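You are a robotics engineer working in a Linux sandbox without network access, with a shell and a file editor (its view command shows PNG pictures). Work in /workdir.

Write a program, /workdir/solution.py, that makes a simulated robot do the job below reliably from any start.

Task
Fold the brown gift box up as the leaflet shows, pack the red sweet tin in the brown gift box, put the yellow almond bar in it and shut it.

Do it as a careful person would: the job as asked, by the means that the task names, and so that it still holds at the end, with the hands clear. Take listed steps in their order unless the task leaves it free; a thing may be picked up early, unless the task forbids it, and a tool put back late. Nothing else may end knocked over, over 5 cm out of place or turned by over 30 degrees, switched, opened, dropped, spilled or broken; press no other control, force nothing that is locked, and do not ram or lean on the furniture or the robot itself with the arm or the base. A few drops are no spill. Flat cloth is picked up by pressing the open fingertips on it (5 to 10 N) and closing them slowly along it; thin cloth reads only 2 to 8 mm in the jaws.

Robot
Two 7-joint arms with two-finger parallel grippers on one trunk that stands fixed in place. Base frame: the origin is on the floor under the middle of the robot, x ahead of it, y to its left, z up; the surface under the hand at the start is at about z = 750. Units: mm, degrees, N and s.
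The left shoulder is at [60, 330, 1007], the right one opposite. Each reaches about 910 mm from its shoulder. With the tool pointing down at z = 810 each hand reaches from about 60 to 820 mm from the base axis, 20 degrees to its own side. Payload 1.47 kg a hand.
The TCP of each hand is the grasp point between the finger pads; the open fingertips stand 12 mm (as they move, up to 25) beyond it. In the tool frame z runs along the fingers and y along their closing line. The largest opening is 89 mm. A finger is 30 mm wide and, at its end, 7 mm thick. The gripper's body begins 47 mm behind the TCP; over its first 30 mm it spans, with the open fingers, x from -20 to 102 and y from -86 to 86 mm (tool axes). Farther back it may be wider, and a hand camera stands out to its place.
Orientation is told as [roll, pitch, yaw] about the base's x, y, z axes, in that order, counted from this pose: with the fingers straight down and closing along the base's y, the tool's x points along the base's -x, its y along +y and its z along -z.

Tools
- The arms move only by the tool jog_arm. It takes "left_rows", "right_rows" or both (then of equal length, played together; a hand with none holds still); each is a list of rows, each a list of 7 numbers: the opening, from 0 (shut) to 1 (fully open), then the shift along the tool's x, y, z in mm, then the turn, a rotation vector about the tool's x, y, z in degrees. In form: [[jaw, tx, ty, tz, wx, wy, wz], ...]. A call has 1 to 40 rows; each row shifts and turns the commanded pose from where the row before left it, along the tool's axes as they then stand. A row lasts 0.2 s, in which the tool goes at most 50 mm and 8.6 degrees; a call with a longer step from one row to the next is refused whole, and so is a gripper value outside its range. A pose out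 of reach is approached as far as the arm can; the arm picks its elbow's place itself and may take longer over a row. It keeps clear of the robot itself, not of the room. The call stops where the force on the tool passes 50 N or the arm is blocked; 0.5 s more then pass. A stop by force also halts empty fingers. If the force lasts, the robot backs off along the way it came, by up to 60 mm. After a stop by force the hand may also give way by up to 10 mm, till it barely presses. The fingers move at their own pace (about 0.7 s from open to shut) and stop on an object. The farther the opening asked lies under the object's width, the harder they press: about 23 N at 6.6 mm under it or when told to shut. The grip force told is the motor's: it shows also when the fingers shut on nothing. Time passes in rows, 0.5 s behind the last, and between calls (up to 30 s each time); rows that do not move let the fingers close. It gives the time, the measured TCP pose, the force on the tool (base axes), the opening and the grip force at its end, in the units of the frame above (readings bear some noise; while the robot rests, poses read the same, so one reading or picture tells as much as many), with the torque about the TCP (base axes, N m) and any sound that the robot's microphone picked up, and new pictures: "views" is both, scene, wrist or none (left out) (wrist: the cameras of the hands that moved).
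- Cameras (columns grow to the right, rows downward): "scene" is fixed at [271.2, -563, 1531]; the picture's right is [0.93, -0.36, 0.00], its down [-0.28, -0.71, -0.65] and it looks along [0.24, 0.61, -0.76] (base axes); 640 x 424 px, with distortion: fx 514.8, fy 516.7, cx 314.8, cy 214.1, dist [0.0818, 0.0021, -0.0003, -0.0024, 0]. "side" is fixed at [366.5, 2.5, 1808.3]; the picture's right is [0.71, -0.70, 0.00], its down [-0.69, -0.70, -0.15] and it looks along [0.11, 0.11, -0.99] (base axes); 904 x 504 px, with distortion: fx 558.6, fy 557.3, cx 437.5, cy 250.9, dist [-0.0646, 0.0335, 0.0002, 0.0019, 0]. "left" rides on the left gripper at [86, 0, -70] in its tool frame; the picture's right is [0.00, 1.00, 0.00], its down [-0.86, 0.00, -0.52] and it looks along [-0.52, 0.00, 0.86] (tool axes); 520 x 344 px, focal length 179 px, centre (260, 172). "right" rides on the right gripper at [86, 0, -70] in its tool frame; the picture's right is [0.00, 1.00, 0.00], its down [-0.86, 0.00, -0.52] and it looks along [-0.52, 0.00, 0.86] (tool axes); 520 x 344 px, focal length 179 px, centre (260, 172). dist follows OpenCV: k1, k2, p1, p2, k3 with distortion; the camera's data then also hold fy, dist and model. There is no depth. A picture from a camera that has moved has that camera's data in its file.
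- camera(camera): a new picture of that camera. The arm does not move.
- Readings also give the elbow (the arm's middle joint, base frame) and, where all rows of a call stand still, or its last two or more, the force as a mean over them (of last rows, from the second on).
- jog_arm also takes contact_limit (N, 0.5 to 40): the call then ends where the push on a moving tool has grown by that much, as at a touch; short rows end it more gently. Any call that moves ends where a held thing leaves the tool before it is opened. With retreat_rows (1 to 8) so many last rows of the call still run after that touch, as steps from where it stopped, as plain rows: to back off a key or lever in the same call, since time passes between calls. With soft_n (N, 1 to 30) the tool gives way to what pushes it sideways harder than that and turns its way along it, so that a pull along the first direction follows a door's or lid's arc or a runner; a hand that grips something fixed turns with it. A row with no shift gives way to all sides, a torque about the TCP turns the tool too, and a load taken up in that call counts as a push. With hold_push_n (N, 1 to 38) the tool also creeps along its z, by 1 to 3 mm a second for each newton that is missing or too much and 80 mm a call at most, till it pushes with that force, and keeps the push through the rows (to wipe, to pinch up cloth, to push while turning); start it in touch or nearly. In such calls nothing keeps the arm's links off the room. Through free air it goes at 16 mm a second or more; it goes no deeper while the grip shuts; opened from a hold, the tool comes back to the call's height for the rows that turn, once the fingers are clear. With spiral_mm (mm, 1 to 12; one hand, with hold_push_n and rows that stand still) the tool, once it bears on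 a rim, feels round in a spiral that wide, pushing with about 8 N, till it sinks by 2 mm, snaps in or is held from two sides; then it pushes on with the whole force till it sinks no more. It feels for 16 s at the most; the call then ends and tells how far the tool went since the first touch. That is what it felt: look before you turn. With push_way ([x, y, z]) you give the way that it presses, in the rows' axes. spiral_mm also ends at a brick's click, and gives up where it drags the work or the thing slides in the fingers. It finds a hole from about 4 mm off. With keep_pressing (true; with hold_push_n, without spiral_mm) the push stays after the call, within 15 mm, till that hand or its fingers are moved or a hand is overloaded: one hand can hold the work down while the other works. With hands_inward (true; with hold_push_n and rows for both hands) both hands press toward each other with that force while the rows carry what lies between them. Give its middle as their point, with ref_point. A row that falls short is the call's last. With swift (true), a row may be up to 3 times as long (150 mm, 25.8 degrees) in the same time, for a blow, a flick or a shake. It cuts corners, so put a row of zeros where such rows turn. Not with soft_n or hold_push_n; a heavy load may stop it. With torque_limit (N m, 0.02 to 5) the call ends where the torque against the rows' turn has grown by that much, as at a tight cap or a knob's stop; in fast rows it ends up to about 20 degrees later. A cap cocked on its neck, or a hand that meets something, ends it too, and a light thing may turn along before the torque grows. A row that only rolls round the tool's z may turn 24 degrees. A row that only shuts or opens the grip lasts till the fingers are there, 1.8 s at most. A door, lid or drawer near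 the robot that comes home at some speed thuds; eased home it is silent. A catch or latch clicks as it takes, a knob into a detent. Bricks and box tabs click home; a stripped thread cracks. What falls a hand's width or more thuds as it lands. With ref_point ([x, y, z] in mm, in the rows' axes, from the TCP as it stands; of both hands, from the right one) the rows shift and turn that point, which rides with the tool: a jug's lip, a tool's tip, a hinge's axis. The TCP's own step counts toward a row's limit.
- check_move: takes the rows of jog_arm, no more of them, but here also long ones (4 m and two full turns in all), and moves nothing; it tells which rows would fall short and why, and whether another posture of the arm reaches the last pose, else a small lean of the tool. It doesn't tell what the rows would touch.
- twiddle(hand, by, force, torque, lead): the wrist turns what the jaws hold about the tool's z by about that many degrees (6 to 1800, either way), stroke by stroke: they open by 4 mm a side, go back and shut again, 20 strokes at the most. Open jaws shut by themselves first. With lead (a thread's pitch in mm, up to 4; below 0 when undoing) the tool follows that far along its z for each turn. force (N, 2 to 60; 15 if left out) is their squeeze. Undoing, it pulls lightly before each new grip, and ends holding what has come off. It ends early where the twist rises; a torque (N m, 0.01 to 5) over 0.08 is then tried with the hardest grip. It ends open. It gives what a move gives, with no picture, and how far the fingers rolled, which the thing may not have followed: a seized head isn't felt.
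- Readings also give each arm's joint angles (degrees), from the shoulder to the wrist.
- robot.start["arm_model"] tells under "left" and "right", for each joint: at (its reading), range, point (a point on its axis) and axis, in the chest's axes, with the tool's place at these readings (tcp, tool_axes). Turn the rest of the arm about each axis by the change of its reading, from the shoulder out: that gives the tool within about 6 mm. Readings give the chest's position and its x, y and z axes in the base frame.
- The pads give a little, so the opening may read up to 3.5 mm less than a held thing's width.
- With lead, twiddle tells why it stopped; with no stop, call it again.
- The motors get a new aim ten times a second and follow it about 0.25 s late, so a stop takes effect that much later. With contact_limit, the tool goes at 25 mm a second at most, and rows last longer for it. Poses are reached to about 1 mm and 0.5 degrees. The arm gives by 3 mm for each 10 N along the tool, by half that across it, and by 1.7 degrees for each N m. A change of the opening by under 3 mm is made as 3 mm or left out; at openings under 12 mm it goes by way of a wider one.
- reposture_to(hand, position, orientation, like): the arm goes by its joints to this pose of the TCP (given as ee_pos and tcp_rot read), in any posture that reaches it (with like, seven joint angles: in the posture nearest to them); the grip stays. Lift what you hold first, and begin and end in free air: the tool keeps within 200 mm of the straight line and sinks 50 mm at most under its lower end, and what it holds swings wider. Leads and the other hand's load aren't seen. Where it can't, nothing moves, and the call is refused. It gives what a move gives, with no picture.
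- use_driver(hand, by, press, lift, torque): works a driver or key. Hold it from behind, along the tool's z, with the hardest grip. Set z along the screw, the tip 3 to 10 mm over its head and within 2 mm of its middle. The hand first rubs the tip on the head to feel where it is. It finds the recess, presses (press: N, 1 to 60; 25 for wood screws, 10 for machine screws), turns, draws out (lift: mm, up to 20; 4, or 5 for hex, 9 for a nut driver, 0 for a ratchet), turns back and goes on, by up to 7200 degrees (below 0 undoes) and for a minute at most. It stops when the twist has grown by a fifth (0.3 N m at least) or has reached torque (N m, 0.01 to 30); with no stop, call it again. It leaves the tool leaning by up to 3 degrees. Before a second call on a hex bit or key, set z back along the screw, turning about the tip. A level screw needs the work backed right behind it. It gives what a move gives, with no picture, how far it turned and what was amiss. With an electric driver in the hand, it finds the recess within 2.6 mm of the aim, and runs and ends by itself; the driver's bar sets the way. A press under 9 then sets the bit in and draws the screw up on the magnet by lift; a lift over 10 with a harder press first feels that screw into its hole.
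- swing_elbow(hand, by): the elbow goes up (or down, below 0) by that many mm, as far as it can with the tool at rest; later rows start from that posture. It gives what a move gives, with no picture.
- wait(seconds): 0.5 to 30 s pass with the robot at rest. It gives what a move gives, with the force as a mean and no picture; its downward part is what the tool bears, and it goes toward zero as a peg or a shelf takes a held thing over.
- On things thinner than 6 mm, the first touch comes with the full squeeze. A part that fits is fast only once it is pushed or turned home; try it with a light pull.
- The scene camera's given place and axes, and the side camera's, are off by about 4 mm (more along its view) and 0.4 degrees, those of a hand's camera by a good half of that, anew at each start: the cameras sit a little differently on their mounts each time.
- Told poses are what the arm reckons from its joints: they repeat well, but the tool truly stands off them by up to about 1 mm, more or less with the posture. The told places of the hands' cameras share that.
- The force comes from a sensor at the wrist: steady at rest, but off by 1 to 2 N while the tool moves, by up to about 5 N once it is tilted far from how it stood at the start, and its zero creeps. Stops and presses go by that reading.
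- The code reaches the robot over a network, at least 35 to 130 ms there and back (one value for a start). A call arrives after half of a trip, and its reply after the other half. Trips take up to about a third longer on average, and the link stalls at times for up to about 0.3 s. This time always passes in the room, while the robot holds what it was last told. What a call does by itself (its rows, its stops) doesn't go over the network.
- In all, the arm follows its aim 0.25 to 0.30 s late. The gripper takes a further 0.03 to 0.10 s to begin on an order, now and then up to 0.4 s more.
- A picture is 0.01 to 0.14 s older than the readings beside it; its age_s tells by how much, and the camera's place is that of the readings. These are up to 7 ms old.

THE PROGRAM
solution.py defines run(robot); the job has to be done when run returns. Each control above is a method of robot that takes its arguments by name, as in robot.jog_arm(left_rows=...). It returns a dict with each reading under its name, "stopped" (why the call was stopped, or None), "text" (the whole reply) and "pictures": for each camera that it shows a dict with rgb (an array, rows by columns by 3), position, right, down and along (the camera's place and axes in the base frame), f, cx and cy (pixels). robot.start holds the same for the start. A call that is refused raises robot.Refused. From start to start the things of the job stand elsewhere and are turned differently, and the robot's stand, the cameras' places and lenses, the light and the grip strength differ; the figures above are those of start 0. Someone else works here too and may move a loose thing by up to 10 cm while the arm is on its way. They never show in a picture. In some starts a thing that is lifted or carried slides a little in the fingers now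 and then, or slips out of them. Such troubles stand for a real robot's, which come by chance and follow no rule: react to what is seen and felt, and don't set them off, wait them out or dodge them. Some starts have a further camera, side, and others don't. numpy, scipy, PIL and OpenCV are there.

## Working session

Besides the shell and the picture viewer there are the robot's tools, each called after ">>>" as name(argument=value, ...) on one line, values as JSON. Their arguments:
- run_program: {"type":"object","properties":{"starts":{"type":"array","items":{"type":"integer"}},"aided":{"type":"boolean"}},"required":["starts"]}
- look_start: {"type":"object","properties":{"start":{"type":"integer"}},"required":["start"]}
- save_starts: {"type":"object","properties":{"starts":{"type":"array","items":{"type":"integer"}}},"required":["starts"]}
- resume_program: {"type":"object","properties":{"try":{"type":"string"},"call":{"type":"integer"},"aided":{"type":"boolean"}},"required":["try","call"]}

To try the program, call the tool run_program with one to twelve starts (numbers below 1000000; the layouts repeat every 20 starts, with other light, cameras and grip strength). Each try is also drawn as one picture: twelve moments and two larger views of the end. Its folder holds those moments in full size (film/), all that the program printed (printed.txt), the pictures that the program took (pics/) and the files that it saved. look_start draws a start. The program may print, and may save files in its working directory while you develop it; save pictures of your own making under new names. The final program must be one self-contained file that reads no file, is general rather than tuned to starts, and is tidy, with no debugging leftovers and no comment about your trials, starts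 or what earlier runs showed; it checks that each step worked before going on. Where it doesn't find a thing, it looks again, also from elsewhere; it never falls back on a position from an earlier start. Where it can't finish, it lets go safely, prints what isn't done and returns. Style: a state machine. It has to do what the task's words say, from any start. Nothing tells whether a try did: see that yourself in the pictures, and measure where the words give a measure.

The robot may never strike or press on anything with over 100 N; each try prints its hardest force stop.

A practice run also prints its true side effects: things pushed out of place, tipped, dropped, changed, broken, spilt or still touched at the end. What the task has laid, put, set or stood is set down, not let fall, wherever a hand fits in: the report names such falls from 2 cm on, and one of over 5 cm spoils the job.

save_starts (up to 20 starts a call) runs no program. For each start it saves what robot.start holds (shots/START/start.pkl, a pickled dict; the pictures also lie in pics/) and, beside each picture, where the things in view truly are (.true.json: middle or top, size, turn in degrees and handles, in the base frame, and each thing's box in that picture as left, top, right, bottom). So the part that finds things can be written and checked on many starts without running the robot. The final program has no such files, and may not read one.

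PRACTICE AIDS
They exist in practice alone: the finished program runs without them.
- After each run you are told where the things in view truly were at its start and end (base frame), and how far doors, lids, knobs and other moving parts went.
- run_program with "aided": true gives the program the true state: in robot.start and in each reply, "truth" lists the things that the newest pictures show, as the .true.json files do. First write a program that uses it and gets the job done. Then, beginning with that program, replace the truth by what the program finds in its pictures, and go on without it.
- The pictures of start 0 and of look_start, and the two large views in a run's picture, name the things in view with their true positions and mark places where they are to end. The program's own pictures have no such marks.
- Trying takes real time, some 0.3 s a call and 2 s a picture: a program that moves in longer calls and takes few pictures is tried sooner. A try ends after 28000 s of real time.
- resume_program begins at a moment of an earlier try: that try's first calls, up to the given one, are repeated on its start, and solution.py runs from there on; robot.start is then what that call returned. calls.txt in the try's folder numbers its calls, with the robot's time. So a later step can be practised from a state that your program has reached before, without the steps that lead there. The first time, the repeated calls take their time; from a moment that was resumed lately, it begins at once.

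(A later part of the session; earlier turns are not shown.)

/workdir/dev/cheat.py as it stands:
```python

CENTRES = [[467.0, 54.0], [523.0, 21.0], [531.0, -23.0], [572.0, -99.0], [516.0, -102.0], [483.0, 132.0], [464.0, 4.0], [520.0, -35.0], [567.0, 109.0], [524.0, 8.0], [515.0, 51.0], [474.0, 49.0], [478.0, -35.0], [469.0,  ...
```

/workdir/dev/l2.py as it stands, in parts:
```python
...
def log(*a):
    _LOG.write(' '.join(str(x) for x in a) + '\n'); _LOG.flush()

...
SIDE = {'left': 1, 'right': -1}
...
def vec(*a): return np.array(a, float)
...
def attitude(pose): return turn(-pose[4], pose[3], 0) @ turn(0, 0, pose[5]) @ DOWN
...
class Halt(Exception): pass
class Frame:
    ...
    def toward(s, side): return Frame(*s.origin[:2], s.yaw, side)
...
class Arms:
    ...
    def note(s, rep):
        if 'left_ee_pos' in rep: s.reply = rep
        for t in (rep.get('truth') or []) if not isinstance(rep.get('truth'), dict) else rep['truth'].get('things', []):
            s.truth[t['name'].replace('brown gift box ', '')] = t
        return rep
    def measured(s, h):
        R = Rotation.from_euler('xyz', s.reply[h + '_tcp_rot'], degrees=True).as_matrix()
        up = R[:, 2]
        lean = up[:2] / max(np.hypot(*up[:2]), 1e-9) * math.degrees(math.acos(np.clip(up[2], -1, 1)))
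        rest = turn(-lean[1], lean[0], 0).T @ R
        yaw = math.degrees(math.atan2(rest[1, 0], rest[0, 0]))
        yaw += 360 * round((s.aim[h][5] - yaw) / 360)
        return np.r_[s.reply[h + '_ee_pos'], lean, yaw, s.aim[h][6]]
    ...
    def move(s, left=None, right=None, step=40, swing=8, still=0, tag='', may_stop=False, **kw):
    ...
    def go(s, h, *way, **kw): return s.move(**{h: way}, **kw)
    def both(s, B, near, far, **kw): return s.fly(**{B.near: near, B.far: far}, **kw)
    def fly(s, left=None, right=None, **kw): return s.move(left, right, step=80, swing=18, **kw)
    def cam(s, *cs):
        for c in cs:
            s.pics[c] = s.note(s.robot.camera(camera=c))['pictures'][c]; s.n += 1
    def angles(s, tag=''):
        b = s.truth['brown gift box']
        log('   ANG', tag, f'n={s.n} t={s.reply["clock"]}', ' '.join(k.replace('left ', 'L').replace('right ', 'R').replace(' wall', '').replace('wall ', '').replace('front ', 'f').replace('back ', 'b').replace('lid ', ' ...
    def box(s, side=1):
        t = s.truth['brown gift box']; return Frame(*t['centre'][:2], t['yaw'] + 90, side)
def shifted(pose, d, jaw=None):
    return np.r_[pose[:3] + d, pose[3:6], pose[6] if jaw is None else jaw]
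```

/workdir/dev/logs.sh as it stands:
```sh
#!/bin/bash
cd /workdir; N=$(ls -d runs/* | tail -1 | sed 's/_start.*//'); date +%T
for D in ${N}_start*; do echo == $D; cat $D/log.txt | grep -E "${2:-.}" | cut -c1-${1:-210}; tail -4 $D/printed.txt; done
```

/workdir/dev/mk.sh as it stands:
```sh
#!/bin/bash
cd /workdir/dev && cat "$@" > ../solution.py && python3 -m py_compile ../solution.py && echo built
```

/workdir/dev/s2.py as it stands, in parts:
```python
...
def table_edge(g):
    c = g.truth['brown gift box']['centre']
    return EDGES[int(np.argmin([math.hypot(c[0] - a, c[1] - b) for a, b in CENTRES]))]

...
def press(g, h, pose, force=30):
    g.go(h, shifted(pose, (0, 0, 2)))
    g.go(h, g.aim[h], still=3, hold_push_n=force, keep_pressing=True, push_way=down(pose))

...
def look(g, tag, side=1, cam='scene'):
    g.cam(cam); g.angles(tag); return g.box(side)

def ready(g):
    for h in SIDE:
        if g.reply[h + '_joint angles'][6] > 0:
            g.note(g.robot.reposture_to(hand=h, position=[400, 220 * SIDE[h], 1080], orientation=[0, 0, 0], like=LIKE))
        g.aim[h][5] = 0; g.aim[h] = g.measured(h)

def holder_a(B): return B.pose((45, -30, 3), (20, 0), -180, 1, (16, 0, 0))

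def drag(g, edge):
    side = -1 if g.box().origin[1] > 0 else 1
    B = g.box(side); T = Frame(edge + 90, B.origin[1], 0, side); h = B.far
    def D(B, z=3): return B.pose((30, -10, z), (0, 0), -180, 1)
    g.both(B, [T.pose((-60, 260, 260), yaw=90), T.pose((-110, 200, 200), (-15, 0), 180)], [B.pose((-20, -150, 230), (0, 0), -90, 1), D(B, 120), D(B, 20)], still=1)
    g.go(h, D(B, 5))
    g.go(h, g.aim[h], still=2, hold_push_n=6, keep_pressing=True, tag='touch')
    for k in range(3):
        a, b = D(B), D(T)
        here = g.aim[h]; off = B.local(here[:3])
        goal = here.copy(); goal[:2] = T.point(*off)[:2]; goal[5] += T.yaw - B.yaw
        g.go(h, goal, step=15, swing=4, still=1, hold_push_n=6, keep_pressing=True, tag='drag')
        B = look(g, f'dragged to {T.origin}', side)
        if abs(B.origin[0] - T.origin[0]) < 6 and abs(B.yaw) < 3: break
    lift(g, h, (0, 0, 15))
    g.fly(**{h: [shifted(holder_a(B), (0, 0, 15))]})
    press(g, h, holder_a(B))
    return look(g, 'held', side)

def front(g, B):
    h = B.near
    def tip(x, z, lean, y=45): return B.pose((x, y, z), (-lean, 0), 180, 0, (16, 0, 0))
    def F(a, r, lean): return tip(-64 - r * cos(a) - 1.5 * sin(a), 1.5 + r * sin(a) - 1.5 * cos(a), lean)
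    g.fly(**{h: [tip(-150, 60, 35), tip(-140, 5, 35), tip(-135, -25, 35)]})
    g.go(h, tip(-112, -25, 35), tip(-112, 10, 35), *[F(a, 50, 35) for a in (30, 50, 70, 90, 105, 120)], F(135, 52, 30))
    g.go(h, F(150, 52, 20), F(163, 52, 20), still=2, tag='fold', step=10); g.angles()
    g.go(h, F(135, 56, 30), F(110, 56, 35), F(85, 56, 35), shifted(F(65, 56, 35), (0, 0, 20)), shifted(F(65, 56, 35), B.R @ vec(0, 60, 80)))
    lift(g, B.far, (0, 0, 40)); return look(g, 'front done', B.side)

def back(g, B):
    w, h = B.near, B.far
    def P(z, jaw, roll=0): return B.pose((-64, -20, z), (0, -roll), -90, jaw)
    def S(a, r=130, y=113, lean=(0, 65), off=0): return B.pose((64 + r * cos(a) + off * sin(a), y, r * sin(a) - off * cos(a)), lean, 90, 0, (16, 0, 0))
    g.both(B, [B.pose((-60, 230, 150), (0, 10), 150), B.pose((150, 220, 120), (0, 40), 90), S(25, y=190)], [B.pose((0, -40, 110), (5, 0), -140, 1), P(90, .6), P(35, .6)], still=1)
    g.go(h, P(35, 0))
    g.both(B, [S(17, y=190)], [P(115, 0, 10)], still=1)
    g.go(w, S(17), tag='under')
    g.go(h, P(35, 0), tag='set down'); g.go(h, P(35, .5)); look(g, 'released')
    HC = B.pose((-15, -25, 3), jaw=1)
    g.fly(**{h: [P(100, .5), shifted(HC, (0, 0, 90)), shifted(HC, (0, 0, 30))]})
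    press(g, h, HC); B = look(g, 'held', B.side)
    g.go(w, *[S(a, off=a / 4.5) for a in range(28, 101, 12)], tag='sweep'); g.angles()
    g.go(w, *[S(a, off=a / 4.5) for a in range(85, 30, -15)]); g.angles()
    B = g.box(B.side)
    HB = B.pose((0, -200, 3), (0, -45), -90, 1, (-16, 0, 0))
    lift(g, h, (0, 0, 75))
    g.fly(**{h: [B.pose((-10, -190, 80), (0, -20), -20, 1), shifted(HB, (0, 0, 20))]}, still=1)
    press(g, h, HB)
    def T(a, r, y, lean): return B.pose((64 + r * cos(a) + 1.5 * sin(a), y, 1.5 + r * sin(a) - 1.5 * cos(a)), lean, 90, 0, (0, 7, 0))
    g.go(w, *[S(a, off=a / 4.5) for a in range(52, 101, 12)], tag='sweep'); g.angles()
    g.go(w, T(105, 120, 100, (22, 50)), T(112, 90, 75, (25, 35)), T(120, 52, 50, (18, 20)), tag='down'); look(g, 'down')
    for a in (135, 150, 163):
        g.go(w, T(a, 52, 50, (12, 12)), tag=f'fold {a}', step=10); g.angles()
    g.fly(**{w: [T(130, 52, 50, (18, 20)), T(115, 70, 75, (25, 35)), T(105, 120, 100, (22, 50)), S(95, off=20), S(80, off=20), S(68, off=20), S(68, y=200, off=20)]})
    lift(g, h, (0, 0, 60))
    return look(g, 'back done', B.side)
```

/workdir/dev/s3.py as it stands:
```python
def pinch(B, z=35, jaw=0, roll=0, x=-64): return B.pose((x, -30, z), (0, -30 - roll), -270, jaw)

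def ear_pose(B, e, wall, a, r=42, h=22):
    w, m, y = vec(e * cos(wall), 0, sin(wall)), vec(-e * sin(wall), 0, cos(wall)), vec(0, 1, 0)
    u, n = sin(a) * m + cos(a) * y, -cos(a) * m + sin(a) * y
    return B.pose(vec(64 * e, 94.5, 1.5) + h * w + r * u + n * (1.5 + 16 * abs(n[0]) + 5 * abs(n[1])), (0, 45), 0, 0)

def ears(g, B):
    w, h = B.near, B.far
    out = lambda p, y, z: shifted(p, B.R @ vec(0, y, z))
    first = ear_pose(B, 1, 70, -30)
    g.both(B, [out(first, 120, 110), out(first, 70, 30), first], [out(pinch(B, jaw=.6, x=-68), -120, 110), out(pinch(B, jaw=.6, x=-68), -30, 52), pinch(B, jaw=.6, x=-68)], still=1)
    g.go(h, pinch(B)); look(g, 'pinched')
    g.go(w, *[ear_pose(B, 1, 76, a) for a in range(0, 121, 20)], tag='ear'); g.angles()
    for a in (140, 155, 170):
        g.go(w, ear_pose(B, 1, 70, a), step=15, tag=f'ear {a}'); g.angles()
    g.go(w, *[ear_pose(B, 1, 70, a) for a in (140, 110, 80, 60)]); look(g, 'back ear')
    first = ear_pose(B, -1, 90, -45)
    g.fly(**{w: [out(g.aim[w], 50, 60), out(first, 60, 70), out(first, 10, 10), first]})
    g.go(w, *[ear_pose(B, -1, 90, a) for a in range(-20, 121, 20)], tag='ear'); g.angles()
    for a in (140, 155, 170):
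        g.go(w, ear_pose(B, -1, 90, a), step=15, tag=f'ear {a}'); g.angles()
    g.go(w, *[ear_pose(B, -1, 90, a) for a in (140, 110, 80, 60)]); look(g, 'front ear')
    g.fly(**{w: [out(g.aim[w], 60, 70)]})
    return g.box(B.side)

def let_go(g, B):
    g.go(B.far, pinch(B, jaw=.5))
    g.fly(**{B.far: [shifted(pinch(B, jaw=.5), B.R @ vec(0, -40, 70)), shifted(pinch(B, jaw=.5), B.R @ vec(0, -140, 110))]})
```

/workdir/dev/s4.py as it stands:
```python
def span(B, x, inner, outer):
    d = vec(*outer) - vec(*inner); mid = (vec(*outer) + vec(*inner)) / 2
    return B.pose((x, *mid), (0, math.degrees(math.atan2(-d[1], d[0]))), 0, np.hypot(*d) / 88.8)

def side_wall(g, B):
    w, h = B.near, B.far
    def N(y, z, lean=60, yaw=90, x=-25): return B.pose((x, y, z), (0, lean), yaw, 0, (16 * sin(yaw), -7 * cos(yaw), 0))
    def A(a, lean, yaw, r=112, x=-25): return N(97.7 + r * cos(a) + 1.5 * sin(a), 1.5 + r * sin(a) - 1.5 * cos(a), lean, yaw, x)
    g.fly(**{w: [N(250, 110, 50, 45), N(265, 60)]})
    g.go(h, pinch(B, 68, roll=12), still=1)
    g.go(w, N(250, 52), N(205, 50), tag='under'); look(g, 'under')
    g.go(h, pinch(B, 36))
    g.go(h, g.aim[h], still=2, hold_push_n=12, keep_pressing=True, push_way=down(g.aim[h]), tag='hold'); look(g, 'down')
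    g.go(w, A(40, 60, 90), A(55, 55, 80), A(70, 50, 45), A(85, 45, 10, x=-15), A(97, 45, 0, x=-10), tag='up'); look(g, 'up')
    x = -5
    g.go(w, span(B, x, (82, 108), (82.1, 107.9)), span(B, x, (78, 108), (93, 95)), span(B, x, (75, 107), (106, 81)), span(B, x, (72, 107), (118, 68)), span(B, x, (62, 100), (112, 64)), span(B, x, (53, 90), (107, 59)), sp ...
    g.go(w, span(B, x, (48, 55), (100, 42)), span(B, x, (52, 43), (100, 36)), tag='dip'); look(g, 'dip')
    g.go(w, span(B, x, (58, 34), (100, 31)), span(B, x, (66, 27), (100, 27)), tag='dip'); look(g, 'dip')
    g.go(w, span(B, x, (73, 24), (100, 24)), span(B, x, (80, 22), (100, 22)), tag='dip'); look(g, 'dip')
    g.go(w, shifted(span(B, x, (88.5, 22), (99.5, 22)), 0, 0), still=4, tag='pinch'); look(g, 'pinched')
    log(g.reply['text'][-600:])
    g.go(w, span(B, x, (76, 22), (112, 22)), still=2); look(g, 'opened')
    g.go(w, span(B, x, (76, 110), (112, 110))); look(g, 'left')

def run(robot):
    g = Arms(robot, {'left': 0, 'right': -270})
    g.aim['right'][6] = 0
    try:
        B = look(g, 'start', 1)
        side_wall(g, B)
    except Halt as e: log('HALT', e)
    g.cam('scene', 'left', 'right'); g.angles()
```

View /workdir/w/m.png

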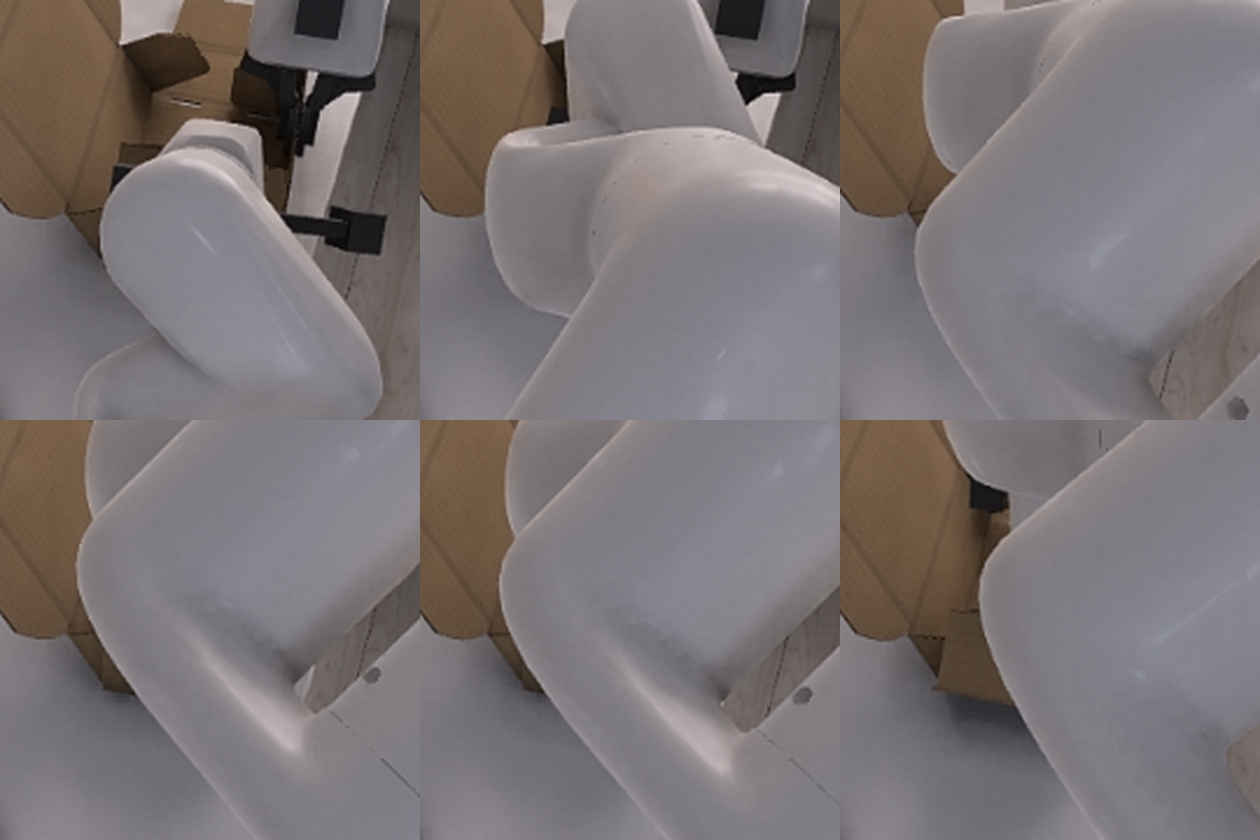

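```bash
cd /workdir/dev; python3 - <<'E'
s=open('s2.py').read()
a=s.index('def drag('); b=s.index('def front(')
s=s[:a]+'''def drag(g, edge):
    B = g.box(); T = Frame(edge + 90, B.origin[1], 0)
    def Q(F, h, x, z):
        pose = F.toward(SIDE[h]).pose((x, 195, z), (-10, 0), 0, 0, (16, 0, 0)); pose[5] = 0
        return pose
    g.fly(**{h: [Q(B, h, 60, 110), Q(B, h, 76, 25)] for h in SIDE}, still=1)
    g.move(**{h: [Q(B, h, 76, 3)] for h in SIDE})
    g.move(**{h: [g.aim[h]] for h in SIDE}, still=2, hold_push_n=3, tag='touch')
    way = {}
    for h in SIDE:
        way[h] = [Q(T, h, 60, 0)]; way[h][0][2] = g.aim[h][2]
    g.move(**way, step=14, hold_push_n=3, tag='push')
    g.move(**{h: [shifted(g.aim[h], (6, 0, 10)), shifted(g.aim[h], (6, 0, 40))] for h in SIDE})
    for h in SIDE: g.aim[h] = g.measured(h)
    B = look(g, f'pushed to {T.origin}', -1 if B.origin[1] > 0 else 1)
    g.both(B, [B.pose((-20, 220, 150), yaw=90), B.pose((-110, 200, 150), (-15, 0), 180)], [B.pose((50, -150, 110), (5, 0), -90, 1), shifted(holder_a(B), (0, 0, 60)), shifted(holder_a(B), (0, 0, 20))], still=1)
    press(g, B.far, holder_a(B))
    return look(g, 'held', B.side)

'''+s[b:]
s=s.replace("""    for a in (135, 150, 163):
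        g.go(w, T(a, 52, 50, (12, 12)), tag=f'fold {a}', step=10); g.angles()
""","""    g.go(w, T(135, 55, 50, (12, 12)), T(150, 55, 50, (12, 12)), step=10)
    g.go(w, g.aim[w], still=8, hold_push_n=g.var[0], keep_pressing=True, push_way=list(attitude(g.aim[w]).T @ B.R @ vec(-.5, 0, -.866)), tag='fold'); g.angles()
    for k in range(g.var[1] // 15):
        g.note(g.robot.wait(seconds=15)); g.angles('dwell')
    g.aim[w] = g.measured(w)
""")
open('s2.py','w').write(s)
s=open('s4.py').read()
a=s.index("    x = -5\n"); b=s.index('def run(')
s=s[:a]+'''    x = -5
    def roll(*ps, **kw): g.go(w, *[span(B, x, p[:2], p[2:]) for p in ps], **kw)
    roll((84, 112, 84.1, 111.9), (80, 111, 95, 98), (77, 110, 108, 84), (74, 108, 118, 71), (65, 101, 112, 66), (59, 93, 108, 61), tag='over')
    roll((55, 83, 104, 57), (54, 72, 101, 52), (54, 64, 100, 48), tag='over'); look(g, 'over')
    roll((55, 56, 100, 44), still=2, tag='dip'); g.angles()
    roll((56, 49, 100, 41), still=2, tag='dip'); g.angles()
    if g.truth[w + ' wall top']['now'] + g.truth[w + ' inner wall']['now'] < 112: raise Halt('stuck')
    roll((61, 38, 100, 34), (68, 29, 100, 29), tag='dip'); look(g, 'dip')
    roll((74, 25, 100, 25), (80, 22, 100, 22), tag='dip'); look(g, 'dip')
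    g.go(w, shifted(span(B, x, (88.5, 22), (99.5, 22)), 0, 0), still=4, tag='pinch'); look(g, 'pinched')
    log([l for l in g.reply['text'].split('\\n') if ':' not in l[:25] or 'oun' in l])
    g.go(w, span(B, x, (76, 22), (112, 22)), still=2); look(g, 'opened')
    g.go(w, span(B, x, (76, 110), (112, 110))); look(g, 'left')

def upright_back(g, B):
    w = B.near
    def U(x, y, z): return B.pose((x, y, z), (10, 55), 0, 0, (16, 0, 0))
    g.fly(**{w: [U(20, 200, 90), U(110, 170, 55), U(105, 80, 45)]})
    g.go(w, U(62, 80, 45), still=2, tag='upright'); g.angles()
    g.fly(**{w: [U(105, 80, 45), U(110, 170, 55), U(20, 230, 90)]}); look(g, 'upright')

def run(robot):
    g = Arms(robot)
    c = g.truth['brown gift box']['centre']; n = int(np.argmin([math.hypot(c[0] - a, c[1] - b) for a, b in CENTRES]))
    g.var = {6: (25, 0), 12: (38, 15), 8: (38, 60), 4: (38, 30)}[n]
    try:
        ready(g); B = drag(g, table_edge(g)); B = front(g, B); B = back(g, B)
        ears(g, B); let_go(g, B); B = look(g, 'swap', -B.side); B = ears(g, B)
        upright_back(g, B)
        side_wall(g, B)
    except Halt as e: log('HALT', e)
    g.cam('scene', 'left', 'right'); g.angles()
'''
open('s4.py','w').write(s)
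s=open('s3.py').read()
s=s.replace("""    g.go(w, *[ear_pose(B, 1, 76, a) for a in range(0, 121, 20)], tag='ear'); g.angles()
    for a in (140, 155, 170):
        g.go(w, ear_pose(B, 1, 70, a), step=15, tag=f'ear {a}'); g.angles()
    g.go(w, *[ear_pose(B, 1, 70, a) for a in (140, 110, 80, 60)]); look(g, 'back ear')""","""    g.go(w, *[ear_pose(B, 1, 76, a) for a in range(0, 121, 20)], *[ear_pose(B, 1, 70, a) for a in (140, 155, 170, 172, 172, 140, 110, 80, 60)])""")
s=s.replace("""    g.go(w, *[ear_pose(B, -1, 90, a) for a in range(-20, 121, 20)], tag='ear'); g.angles()
    for a in (140, 155, 170):
        g.go(w, ear_pose(B, -1, 90, a), step=15, tag=f'ear {a}'); g.angles()
    g.go(w, *[ear_pose(B, -1, 90, a) for a in (140, 110, 80, 60)]); look(g, 'front ear')""","""    g.go(w, *[ear_pose(B, -1, 90, a) for a in (*range(-20, 141, 20), 155, 170, 170, 170, 140, 110, 80, 60)]); look(g, 'ears')""")
s=s.replace("g.go(h, pinch(B)); look(g, 'pinched')","g.go(h, pinch(B))")
open('s3.py','w').write(s)
E
sed -i "s/tag='sweep'); g.angles()/)/; s/, tag='under')$/)/; s/, tag='set down')/)/; s/; look(g, 'released')//" s2.py; sed -i 's/, )$/)/' s2.py
./mk.sh l2.py cheat.py s2.py s3.py s4.py
```

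```text
built
```

>>> run_program(starts=[6,12,8,4], aided=true)

```text
start 6: the program ran to its end; ended at 62 s after 44 calls; force stops 1, the hardest at 66 N; side effects: none; picture: runs/023_start6/film.png
truly, at the start (base frame, mm): brown gift box middle [464.0, 4.0, 751.0], turned -81.0 degrees; red sweet tin middle [501.0, 302.0, 760.0], turned -87.0 degrees; brown gift box inside top [468.0, 4.0, 753.0], turned -81.0 degrees; yellow almond bar middle [509.0, -314.0, 759.0], turned -100.0 degrees; brown gift box left inner wall middle [432.0, 200.0, 751.0], turned to 0.0 degrees (shut 90.0, open 0.0); brown gift box left wall top middle [438.0, 166.0, 751.0], turned to 0.0 degrees (shut 90.0, open 0.0); brown gift box right front ear middle [391.0, -134.0, 751.0], turned to -0.0 degrees (shut 90.0, open 0.0); brown gift box left outer wall middle [443.0, 132.0, 751.0], turned to 0.0 degrees (shut 90.0, open 0.0); brown gift box left front ear middle [351.0, 110.0, 751.0], turned to -0.0 degrees (shut 90.0, open 0.0); brown gift box left back ear middle [537.0, 141.0, 751.0], turned to 0.0 degrees (shut 90.0, open 0.0); brown gift box right outer wall middle [485.0, -125.0, 751.0], turned to 0.0 degrees (shut 90.0, open 0.0); brown gift box right wall top middle [490.0, -159.0, 751.0], turned to 0.0 degrees (shut 90.0, open 0.0); brown gift box right inner wall middle [496.0, -193.0, 751.0], turned to 0.0 degrees (shut 90.0, open 0.0); brown gift box front wall middle [370.0, -12.0, 751.0], turned to 0.0 degrees (shut 90.0, open 0.0); brown gift box left lid wing middle [635.0, 143.0, 751.0], turned to 0.0 degrees (shut 90.0, open 0.0); brown gift box back wall middle [558.0, 19.0, 751.0], turned to -0.0 degrees (shut 90.0, open 0.0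)
truly, at the end (base frame, mm): brown gift box middle [395.0, 5.0, 751.0], turned -87.0 degrees; red sweet tin middle [501.0, 302.0, 760.0], turned -87.0 degrees; brown gift box inside top [399.0, 5.0, 753.0], turned -87.0 degrees; yellow almond bar middle [509.0, -314.0, 759.0], turned -100.0 degrees; brown gift box right back ear middle [474.0, -115.0, 780.0], turned to -5.6 degrees (shut 90.0, open 0.0); brown gift box right wall top middle [402.0, -160.0, 752.0], turned to 0.1 degrees (shut 90.0, open 0.0); brown gift box right outer wall middle [400.0, -125.0, 752.0], turned to 0.0 degrees (shut 90.0, open 0.0); brown gift box right inner wall middle [403.0, -194.0, 752.0], turned to 0.0 degrees (shut 90.0, open 0.0); brown gift box right lid wing middle [492.0, -101.0, 875.0], turned to 8.8 degrees (shut 90.0, open 0.0); brown gift box left front ear middle [310.0, 123.0, 779.0], turned to -19.9 degrees (shut 90.0, open 0.0); brown gift box back wall middle [467.0, 8.0, 782.0], turned to 75.2 degrees (shut 90.0, open 0.0); brown gift box left wall top middle [387.0, 169.0, 752.0], turned to -0.3 degrees (shut 90.0, open 0.0); brown gift box left outer wall middle [389.0, 135.0, 752.0], turned to 0.0 degrees (shut 90.0, open 0.0); brown gift box left inner wall middle [386.0, 204.0, 752.0], turned to 0.3 degrees (shut 90.0, open 0.0); brown gift box left lid wing middle [486.0, 119.0, 874.0], turned to 0.2 degrees (shut 90.0, open 0.0); brown gift box right front ear middle [318.0, -120.0, 779.0], turned to -24.0 degrees (shut 90.0, open 0.0)
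truly, parts that move: brown gift box left inner wall turns from 90 (shut) to 0 (open) degrees: 0 at the start, 0 to 0.5 on the way, 0.3 at the end; brown gift box left wall top turns from 90 (shut) to 0 (open) degrees: 0 at the start, -0.3 to 0.5 on the way, -0.3 at the end; brown gift box right front ear turns from 90 (shut) to 0 (open) degrees: -0 at the start, -54.9 to -0 on the way, -24 at the end; brown gift box left outer wall turns from 90 (shut) to 0 (open) degrees: 0 at the start, 0 to 1.2 on the way, 0 at the end; brown gift box left front ear turns from 90 (shut) to 0 (open) degrees: -0 at the start, -54.9 to -0 on the way, -19.9 at the end; brown gift box left back ear turns from 90 (shut) to 0 (open) degrees: 0 at the start, -20.3 to 0.2 on the way, -5.9 at the end; brown gift box right outer wall turns from 90 (shut) to 0 (open) degrees: 0 at the start, 0 to 0.8 on the way, 0 at the end; brown gift box right wall top turns from 90 (shut) to 0 (open) degrees: 0 at the start, -0.1 to 0.1 on the way, 0.1 at the end

start 12: the program ran to its end; ended at 20 s after 16 calls; force stops 1, the hardest at 50 N; side effects: gift box is still touched; gift box front is still touched; picture: runs/023_start12/film.png
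truly, at the start (base frame, mm): brown gift box middle [478.0, -35.0, 751.0], turned -97.0 degrees; red sweet tin middle [501.0, 258.0, 760.0], turned -86.0 degrees; brown gift box inside top [482.0, -36.0, 753.0], turned -97.0 degrees; yellow almond bar middle [500.0, -360.0, 759.0], turned -90.0 degrees; brown gift box right wall top middle [458.0, -199.0, 751.0], turned to 0.0 degrees (shut 90.0, open 0.0); brown gift box right outer wall middle [462.0, -164.0, 751.0], turned to 0.0 degrees (shut 90.0, open 0.0); brown gift box right inner wall middle [454.0, -233.0, 751.0], turned to 0.0 degrees (shut 90.0, open 0.0); brown gift box right front ear middle [370.0, -147.0, 751.0], turned to -0.0 degrees (shut 90.0, open 0.0); brown gift box right back ear middle [557.0, -169.0, 751.0], turned to 0.0 degrees (shut 90.0, open 0.0); brown gift box left front ear middle [398.0, 99.0, 751.0], turned to -0.0 degrees (shut 90.0, open 0.0); brown gift box front wall middle [383.0, -24.0, 751.0], turned to 0.0 degrees (shut 90.0, open 0.0); brown gift box left wall top middle [497.0, 129.0, 751.0], turned to 0.0 degrees (shut 90.0, open 0.0); brown gift box left outer wall middle [493.0, 94.0, 751.0], turned to 0.0 degrees (shut 90.0, open 0.0); brown gift box left inner wall middle [501.0, 163.0, 751.0], turned to 0.0 degrees (shut 90.0, open 0.0); brown gift box back wall middle [573.0, -46.0, 751.0], turned to -0.0 degrees (shut 90.0, open 0.0); brown gift box right lid wing middle [654.0, -167.0, 751.0], turned to 0.0 degrees (shut 90.0, open 0.0)
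truly, at the end (base frame, mm): brown gift box middle [397.0, -32.0, 751.0], turned -92.0 degrees; red sweet tin middle [501.0, 258.0, 760.0], turned -86.0 degrees; brown gift box inside top [401.0, -32.0, 753.0], turned -92.0 degrees; yellow almond bar middle [500.0, -360.0, 759.0], turned -90.0 degrees; brown gift box front wall middle [356.0, -31.0, 773.0], turned to 136.6 degrees (shut 90.0, open 0.0); brown gift box back wall middle [493.0, -35.0, 751.0], turned to 0.0 degrees (shut 90.0, open 0.0); brown gift box left front ear middle [357.0, 93.0, 774.0], turned to -5.2 degrees (shut 90.0, open 0.0); brown gift box right outer wall middle [393.0, -162.0, 752.0], turned to 0.2 degrees (shut 90.0, open 0.0); brown gift box right back ear middle [488.0, -158.0, 752.0], turned to 0.2 degrees (shut 90.0, open 0.0); brown gift box left outer wall middle [401.0, 98.0, 752.0], turned to 0.1 degrees (shut 90.0, open 0.0); brown gift box right front ear middle [350.0, -154.0, 774.0], turned to -5.2 degrees (shut 90.0, open 0.0); brown gift box right wall top middle [392.0, -197.0, 752.0], turned to -0.0 degrees (shut 90.0, open 0.0); brown gift box left wall top middle [402.0, 133.0, 752.0], turned to 0.0 degrees (shut 90.0, open 0.0); brown gift box lid middle [587.0, -38.0, 751.0], turned to -0.0 degrees (shut 90.0, open 0.0); brown gift box left back ear middle [495.0, 89.0, 752.0], turned to 0.0 degrees (shut 90.0, open 0.0); brown gift box right inner wall middle [391.0, -231.0, 752.0], turned to 0.0 degrees (shut 90.0, open 0.0)
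truly, parts that move: brown gift box right wall top turns from 90 (shut) to 0 (open) degrees: 0 at the start, 0 to 0 on the way, -0 at the end; brown gift box right outer wall turns from 90 (shut) to 0 (open) degrees: 0 at the start, 0 to 0.3 on the way, 0.2 at the end; brown gift box right inner wall turns from 90 (shut) to 0 (open) degrees: 0 at the start, 0 to 0 on the way, 0 at the end; brown gift box right front ear turns from 90 (shut) to 0 (open) degrees: -0 at the start, -5.5 to -0 on the way, -5.2 at the end; brown gift box right back ear turns from 90 (shut) to 0 (open) degrees: 0 at the start, 0 to 0.2 on the way, 0.2 at the end; brown gift box left front ear turns from 90 (shut) to 0 (open) degrees: -0 at the start, -5.5 to -0 on the way, -5.2 at the end; brown gift box front wall turns from 90 (shut) to 0 (open) degrees: 0 at the start, 0 to 136.8 on the way, 136.6 at the end; brown gift box left wall top turns from 90 (shut) to 0 (open) degrees: 0 at the start, 0 to 0 on the way, 0 at the end

start 8: the program ran to its end; ended at 126 s after 48 calls; force stops 1, the hardest at 50 N; side effects: gift bar is still touched; picture: runs/023_start8/film.png
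truly, at the start (base frame, mm): brown gift box middle [567.0, 109.0, 751.0], turned -93.0 degrees; red sweet tin middle [599.0, 398.0, 760.0], turned -89.0 degrees; brown gift box inside top [571.0, 109.0, 753.0], turned -93.0 degrees; yellow almond bar middle [596.0, -207.0, 759.0], turned -94.0 degrees; brown gift box right wall top middle [558.0, -56.0, 751.0], turned to 0.0 degrees (shut 90.0, open 0.0); brown gift box right inner wall middle [556.0, -90.0, 751.0], turned to 0.0 degrees (shut 90.0, open 0.0); brown gift box right front ear middle [466.0, -9.0, 751.0], turned to -0.0 degrees (shut 90.0, open 0.0); brown gift box right outer wall middle [560.0, -21.0, 751.0], turned to 0.0 degrees (shut 90.0, open 0.0); brown gift box left front ear middle [480.0, 237.0, 751.0], turned to -0.0 degrees (shut 90.0, open 0.0); brown gift box right back ear middle [654.0, -20.0, 751.0], turned to 0.0 degrees (shut 90.0, open 0.0); brown gift box front wall middle [472.0, 114.0, 751.0], turned to 0.0 degrees (shut 90.0, open 0.0); brown gift box left outer wall middle [574.0, 239.0, 751.0], turned to 0.0 degrees (shut 90.0, open 0.0); brown gift box left wall top middle [576.0, 273.0, 751.0], turned to 0.0 degrees (shut 90.0, open 0.0); brown gift box left inner wall middle [578.0, 308.0, 751.0], turned to 0.0 degrees (shut 90.0, open 0.0); brown gift box back wall middle [663.0, 104.0, 751.0], turned to -0.0 degrees (shut 90.0, open 0.0); brown gift box right lid wing middle [751.0, -12.0, 751.0], turned to 0.0 degrees (shut 90.0, open 0.0)
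truly, at the end (base frame, mm): brown gift box middle [490.0, 110.0, 752.0], turned -88.0 degrees; red sweet tin middle [599.0, 398.0, 760.0], turned -89.0 degrees; brown gift box inside top [494.0, 110.0, 753.0], turned -88.0 degrees; yellow almond bar middle [593.0, -197.0, 759.0], turned -96.0 degrees; brown gift box right back ear middle [570.0, -4.0, 785.0], turned to -42.0 degrees (shut 90.0, open 0.0); brown gift box right inner wall middle [495.0, -89.0, 752.0], turned to 0.0 degrees (shut 90.0, open 0.0); brown gift box right wall top middle [494.0, -55.0, 752.0], turned to -0.0 degrees (shut 90.0, open 0.0); brown gift box left lid wing middle [526.0, 221.0, 876.0], turned to 0.3 degrees (shut 90.0, open 0.0); brown gift box right outer wall middle [493.0, -20.0, 752.0], turned to 0.2 degrees (shut 90.0, open 0.0); brown gift box left front ear middle [407.0, 231.0, 778.0], turned to -10.8 degrees (shut 90.0, open 0.0); brown gift box right lid wing middle [529.0, 1.0, 875.0], turned to 7.2 degrees (shut 90.0, open 0.0); brown gift box left wall top middle [486.0, 275.0, 751.0], turned to -0.0 degrees (shut 90.0, open 0.0); brown gift box left inner wall middle [485.0, 309.0, 752.0], turned to 0.4 degrees (shut 90.0, open 0.0); brown gift box left outer wall middle [487.0, 240.0, 752.0], turned to 0.0 degrees (shut 90.0, open 0.0); brown gift box left back ear middle [565.0, 227.0, 785.0], turned to -45.3 degrees (shut 90.0, open 0.0); brown gift box lid middle [529.0, 111.0, 874.0], turned to 0.2 degrees (shut 90.0, open 0.0)
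truly, parts that move: brown gift box right wall top turns from 90 (shut) to 0 (open) degrees: 0 at the start, 0 to 0 on the way, -0 at the end; brown gift box right inner wall turns from 90 (shut) to 0 (open) degrees: 0 at the start, 0 to 0 on the way, 0 at the end; brown gift box right front ear turns from 90 (shut) to 0 (open) degrees: -0 at the start, -32.4 to -0 on the way, -14.1 at the end; brown gift box right outer wall turns from 90 (shut) to 0 (open) degrees: 0 at the start, 0 to 0.5 on the way, 0.2 at the end; brown gift box left front ear turns from 90 (shut) to 0 (open) degrees: -0 at the start, -32.4 to -0 on the way, -10.8 at the end; brown gift box right back ear turns from 90 (shut) to 0 (open) degrees: 0 at the start, -78.8 to 0 on the way, -42 at the end; brown gift box front wall turns from 90 (shut) to 0 (open) degrees: 0 at the start, 0 to 148.8 on the way, 68.7 at the end; brown gift box left outer wall turns from 90 (shut) to 0 (open) degrees: 0 at the start, -0.6 to 1.7 on the way, 0 at the end

start 4: the program ran to its end; ended at 93 s after 46 calls; force stops 1, the hardest at 137 N; side effects: none; picture: runs/023_start4/film.png
truly, at the start (base frame, mm): brown gift box middle [516.0, -102.0, 751.0], turned -74.0 degrees; red sweet tin middle [535.0, 204.0, 760.0], turned -77.0 degrees; brown gift box inside top [520.0, -101.0, 753.0], turned -74.0 degrees; yellow almond bar middle [542.0, -405.0, 759.0], turned -89.0 degrees; brown gift box right front ear middle [459.0, -247.0, 751.0], turned to -0.0 degrees (shut 90.0, open 0.0); brown gift box left inner wall middle [463.0, 89.0, 751.0], turned to 0.0 degrees (shut 90.0, open 0.0); brown gift box left front ear middle [392.0, -9.0, 751.0], turned to -0.0 degrees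 (shut 90.0, open 0.0); brown gift box front wall middle [425.0, -128.0, 751.0], turned to 0.0 degrees (shut 90.0, open 0.0); brown gift box left wall top middle [472.0, 56.0, 751.0], turned to 0.0 degrees (shut 90.0, open 0.0); brown gift box left outer wall middle [482.0, 23.0, 751.0], turned to 0.0 degrees (shut 90.0, open 0.0); brown gift box right outer wall middle [551.0, -228.0, 751.0], turned to 0.0 degrees (shut 90.0, open 0.0); brown gift box right wall top middle [561.0, -261.0, 751.0], turned to 0.0 degrees (shut 90.0, open 0.0); brown gift box right inner wall middle [570.0, -294.0, 751.0], turned to 0.0 degrees (shut 90.0, open 0.0); brown gift box left back ear middle [574.0, 42.0, 751.0], turned to 0.0 degrees (shut 90.0, open 0.0); brown gift box right back ear middle [640.0, -196.0, 751.0], turned to 0.0 degrees (shut 90.0, open 0.0); brown gift box back wall middle [609.0, -77.0, 751.0], turned to -0.0 degrees (shut 90.0, open 0.0)
truly, at the end (base frame, mm): brown gift box middle [432.0, -106.0, 751.0], turned -90.0 degrees; red sweet tin middle [615.0, 107.0, 760.0], turned -77.0 degrees; brown gift box inside top [436.0, -106.0, 753.0], turned -90.0 degrees; yellow almond bar middle [542.0, -405.0, 759.0], turned -89.0 degrees; brown gift box left back ear middle [509.0, 10.0, 785.0], turned to -41.0 degrees (shut 90.0, open 0.0); brown gift box left inner wall middle [432.0, 93.0, 752.0], turned to 0.0 degrees (shut 90.0, open 0.0); brown gift box left wall top middle [432.0, 59.0, 752.0], turned to -0.0 degrees (shut 90.0, open 0.0); brown gift box right lid wing middle [471.0, -217.0, 876.0], turned to 0.4 degrees (shut 90.0, open 0.0); brown gift box left outer wall middle [432.0, 24.0, 752.0], turned to 0.3 degrees (shut 90.0, open 0.0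); brown gift box right front ear middle [353.0, -229.0, 779.0], turned to -13.4 degrees (shut 90.0, open 0.0); brown gift box left lid wing middle [469.0, 4.0, 875.0], turned to 5.4 degrees (shut 90.0, open 0.0); brown gift box right wall top middle [432.0, -271.0, 752.0], turned to 0.1 degrees (shut 90.0, open 0.0); brown gift box right inner wall middle [432.0, -305.0, 752.0], turned to 0.4 degrees (shut 90.0, open 0.0); brown gift box right outer wall middle [432.0, -236.0, 752.0], turned to 0.0 degrees (shut 90.0, open 0.0); brown gift box right back ear middle [510.0, -221.0, 785.0], turned to -45.3 degrees (shut 90.0, open 0.0); brown gift box left front ear middle [352.0, 16.0, 778.0], turned to -15.4 degrees (shut 90.0, open 0.0)
truly, parts that move: brown gift box right front ear turns from 90 (shut) to 0 (open) degrees: -0 at the start, -36.3 to -0 on the way, -13.4 at the end; brown gift box left inner wall turns from 90 (shut) to 0 (open) degrees: 0 at the start, 0 to 0 on the way, 0 at the end; brown gift box left front ear turns from 90 (shut) to 0 (open) degrees: -0 at the start, -36.3 to -0 on the way, -15.4 at the end; brown gift box front wall turns from 90 (shut) to 0 (open) degrees: 0 at the start, 0 to 149.8 on the way, 73.4 at the end; brown gift box left wall top turns from 90 (shut) to 0 (open) degrees: 0 at the start, -0.1 to 0 on the way, -0 at the end; brown gift box left outer wall turns from 90 (shut) to 0 (open) degrees: 0 at the start, 0 to 0.8 on the way, 0.3 at the end; brown gift box right outer wall turns from 90 (shut) to 0 (open) degrees: 0 at the start, -0.7 to 1.8 on the way, 0 at the end; brown gift box right wall top turns from 90 (shut) to 0 (open) degrees: 0 at the start, -0.3 to 0.2 on the way, 0.1 at the end
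```

```bash
cd /workdir; dev/logs.sh 200 'ANG|fold|dip|HALT|reach|pinch |^\[.$|^\[.[a-zA-Z]'
```

```text
21:35:28
== runs/023_start12
   ANG pushed to [388. -35. 750.] n=6 t=8.2  [391.0, -33.0, 752.0] 0.0 0
   ANG held n=10 t=14.1  [391.0, -33.0, 751.0] 0.0 0
[13] fold t=19.7 l err=[-8.5 -2.7 15.6 -2.4  0.  -0.1] F=[-1.7  0.4  3.9] w=0.0 STOP row 4 (right hand): the force on the tool passed its limit at 50 N (th  
HALT stopped in row 4 (right hand): the force on the tool passed its limit at 50 N (the readings are from after the stop); the commanded pose is now the measured one
   ANG  n=16 t=19.7 front=137 Lfear=-5 Rfear=-5 [397.0, -32.0, 751.0] -2.0 0
== runs/023_start4
   ANG pushed to [ 432. -102.  750.] n=6 t=8.2  [433.0, -104.0, 752.0] 0.0 0
   ANG held n=10 t=14.1  [434.0, -104.0, 751.0] 0.0 0
[13] fold t=20.6 l err=[-3.4 -0.7  7.7 -0.6  0.1 -0.1] F=[-11.6   6.2  16. ] w=0.0   
   ANG  n=13 t=20.6 front=150 Lfear=-36 Rfear=-36 [439.0, -103.0, 751.0] 0.0 0
   ANG front done n=16 t=24.0 front=76 Lfear=-18 Rfear=-18 [439.0, -103.0, 751.0] 0.0 0
   ANG held n=26 t=37.4 back=13 front=76 Lfear=-17 Lwing=16 lid=6 Rfear=-13 [437.0, -102.0, 751.0] -1.0 0
   ANG  n=28 t=40.9 back=38 front=76 Lfear=-17 Lwing=8 Rfear=-13 [437.0, -102.0, 751.0] -1.0 0
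   ANG down n=35 t=51.5 back=115 front=76 Lfear=-17 Lwing=8 Rfear=-13 [434.0, -106.0, 751.0] -1.0 0
[37] fold t=55.4 l err=[-0.7 -1.4  0.  -1.8  0.3  0.2] F=[ 4.6  7.  38.4] w=0.0   
   ANG  n=37 t=55.4 back=148 front=76 Lbear=-22 Lfear=-17 Lwing=8 Rbear=-22 Rfear=-13 [433.0, -106.0, 751.0] 0.0 0
   ANG dwell n=37 t=71.0 back=163 front=74 Lbear=-79 Lfear=-17 Lwing=5 lid=-11 Rbear=-79 Rfear=-13 [432.0, -106.0, 751.0] 0.0 0
   ANG dwell n=37 t=86.6 back=163 front=73 Lbear=-79 Lfear=-17 Lwing=5 lid=-10 Rbear=-79 Rfear=-13 [432.0, -106.0, 751.0] 0.0 0
   ANG back done n=40 t=90.0 back=101 front=73 Lbear=-41 Lfear=-17 Lwing=5 Rbear=-45 Rfear=-13 [432.0, -106.0, 751.0] 0.0 0
HALT stopped in row 11 (left hand): the force on the tool passed its limit at 137 N (the readings are from after the stop); the commanded pose is now the measured one
   ANG  n=44 t=93.1 back=101 front=73 Lbear=-41 Lfear=-15 Lwing=5 Rbear=-45 Rfear=-13 [432.0, -106.0, 751.0] 0.0 0
== runs/023_start6
   ANG pushed to [392.   4. 750.] n=6 t=7.8  [394.0, 3.0, 752.0] 0.0 0
   ANG held n=10 t=13.7  [395.0, 3.0, 751.0] 0.0 0
[13] fold t=19.8 r err=[ 0.3  2.3  4.3 -0.6  0.1  0.1] F=[-3.9 -2.3 13.3] w=0.0   
   ANG  n=13 t=19.8 front=155 Lfear=-55 Rfear=-55 [401.0, 2.0, 751.0] 2.0 0
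   ANG front done n=16 t=22.9 front=79 Lfear=-26 Rfear=-26 [401.0, 2.0, 751.0] 2.0 0
   ANG held n=26 t=36.6 back=13 front=78 Lfear=-20 lid=6 Rfear=-25 Rwing=15 [398.0, 3.0, 751.0] 3.0 0
   ANG  n=28 t=40.2 back=39 front=79 Lfear=-20 Rfear=-25 Rwing=9 [399.0, 2.0, 751.0] 3.0 0
   ANG down n=35 t=50.5 back=117 front=78 Lfear=-20 Rfear=-25 Rwing=9 [396.0, 5.0, 751.0] 3.0 0
[37] fold t=54.6 r err=[ 0.1  1.4  1.  -0.9  0.1  0.1] F=[ 4.3 -2.6 23.1] w=0.0   
   ANG  n=37 t=54.6 back=146 front=78 Lbear=-20 Lfear=-20 Rbear=-20 Rfear=-25 Rwing=9 [395.0, 4.0, 751.0] 3.0 0
   ANG back done n=40 t=58.1 back=75 front=78 Lbear=-6 Lfear=-20 Rbear=-6 Rfear=-25 Rwing=9 [395.0, 5.0, 751.0] 3.0 0
HALT stopped in row 12 (right hand): the force on the tool passed its limit at 66 N (the readings are from after the stop); the commanded pose is now the measured one
   ANG  n=44 t=61.7 back=75 front=78 Lbear=-6 Lfear=-20 Rbear=-6 Rfear=-24 Rwing=9 [395.0, 5.0, 751.0] 3.0 0
== runs/023_start8
   ANG pushed to [487. 109. 750.] n=6 t=8.5  [490.0, 108.0, 752.0] 0.0 0
   ANG held n=10 t=14.2  [492.0, 107.0, 751.0] 0.0 0
[13] fold t=20.6 r err=[-3.1  1.8  9.1 -0.6 -0.4 -0.1] F=[-9.2 -6.5 15.6] w=0.0   
   ANG  n=13 t=20.6 front=149 Lfear=-32 Rfear=-32 [496.0, 106.0, 751.0] 1.0 0
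   ANG front done n=16 t=24.6 front=76 Lfear=-15 Rfear=-15 [496.0, 106.0, 751.0] 1.0 0
   ANG held n=26 t=37.8 back=12 front=76 Lfear=-11 lid=6 Rfear=-14 Rwing=15 [494.0, 108.0, 751.0] 2.0 0
   ANG  n=28 t=41.3 back=38 front=76 Lfear=-11 Rfear=-14 Rwing=10 [495.0, 108.0, 751.0] 3.0 0
   ANG down n=35 t=52.3 back=116 front=76 Lfear=-11 Rfear=-14 Rwing=10 [492.0, 110.0, 751.0] 2.0 0
[37] fold t=56.2 r err=[-1.7  0.1  0.6 -1.8 -0.6 -0.3] F=[ 6.4 -6.3 36.6] w=0.0   
   ANG  n=37 t=56.2 back=147 front=76 Lbear=-22 Lfear=-11 Rbear=-22 Rfear=-14 Rwing=10 [491.0, 110.0, 751.0] 2.0 0
   ANG dwell n=37 t=71.8 back=163 front=71 Lbear=-79 Lfear=-11 lid=-10 Rbear=-79 Rfear=-14 Rwing=7 [491.0, 110.0, 751.0] 2.0 0
   ANG dwell n=37 t=87.3 back=163 front=70 Lbear=-79 Lfear=-11 lid=-9 Rbear=-79 Rfear=-14 Rwing=7 [491.0, 110.0, 751.0] 2.0 0
   ANG dwell n=37 t=102.9 back=163 front=69 Lbear=-79 Lfear=-11 lid=-9 Rbear=-79 Rfear=-14 Rwing=7 [490.0, 110.0, 751.0] 2.0 0
   ANG dwell n=37 t=118.4 back=163 front=69 Lbear=-79 Lfear=-11 lid=-9 Rbear=-79 Rfear=-14 Rwing=7 [490.0, 110.0, 751.0] 2.0 0
   ANG back done n=40 t=122.7 back=101 front=69 Lbear=-45 Lfear=-11 Rbear=-42 Rfear=-14 Rwing=7 [490.0, 110.0, 752.0] 2.0 0
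HALT stopped in row 11 (right hand): the force on the tool passed its limit at 50 N (the readings are from after the stop); the commanded pose is now the measured one
   ANG  n=44 t=125.4 back=101 front=69 Lbear=-45 Lfear=-11 Rbear=-42 Rfear=-14 Rwing=7 [490.0, 110.0, 752.0] 2.0 0
```

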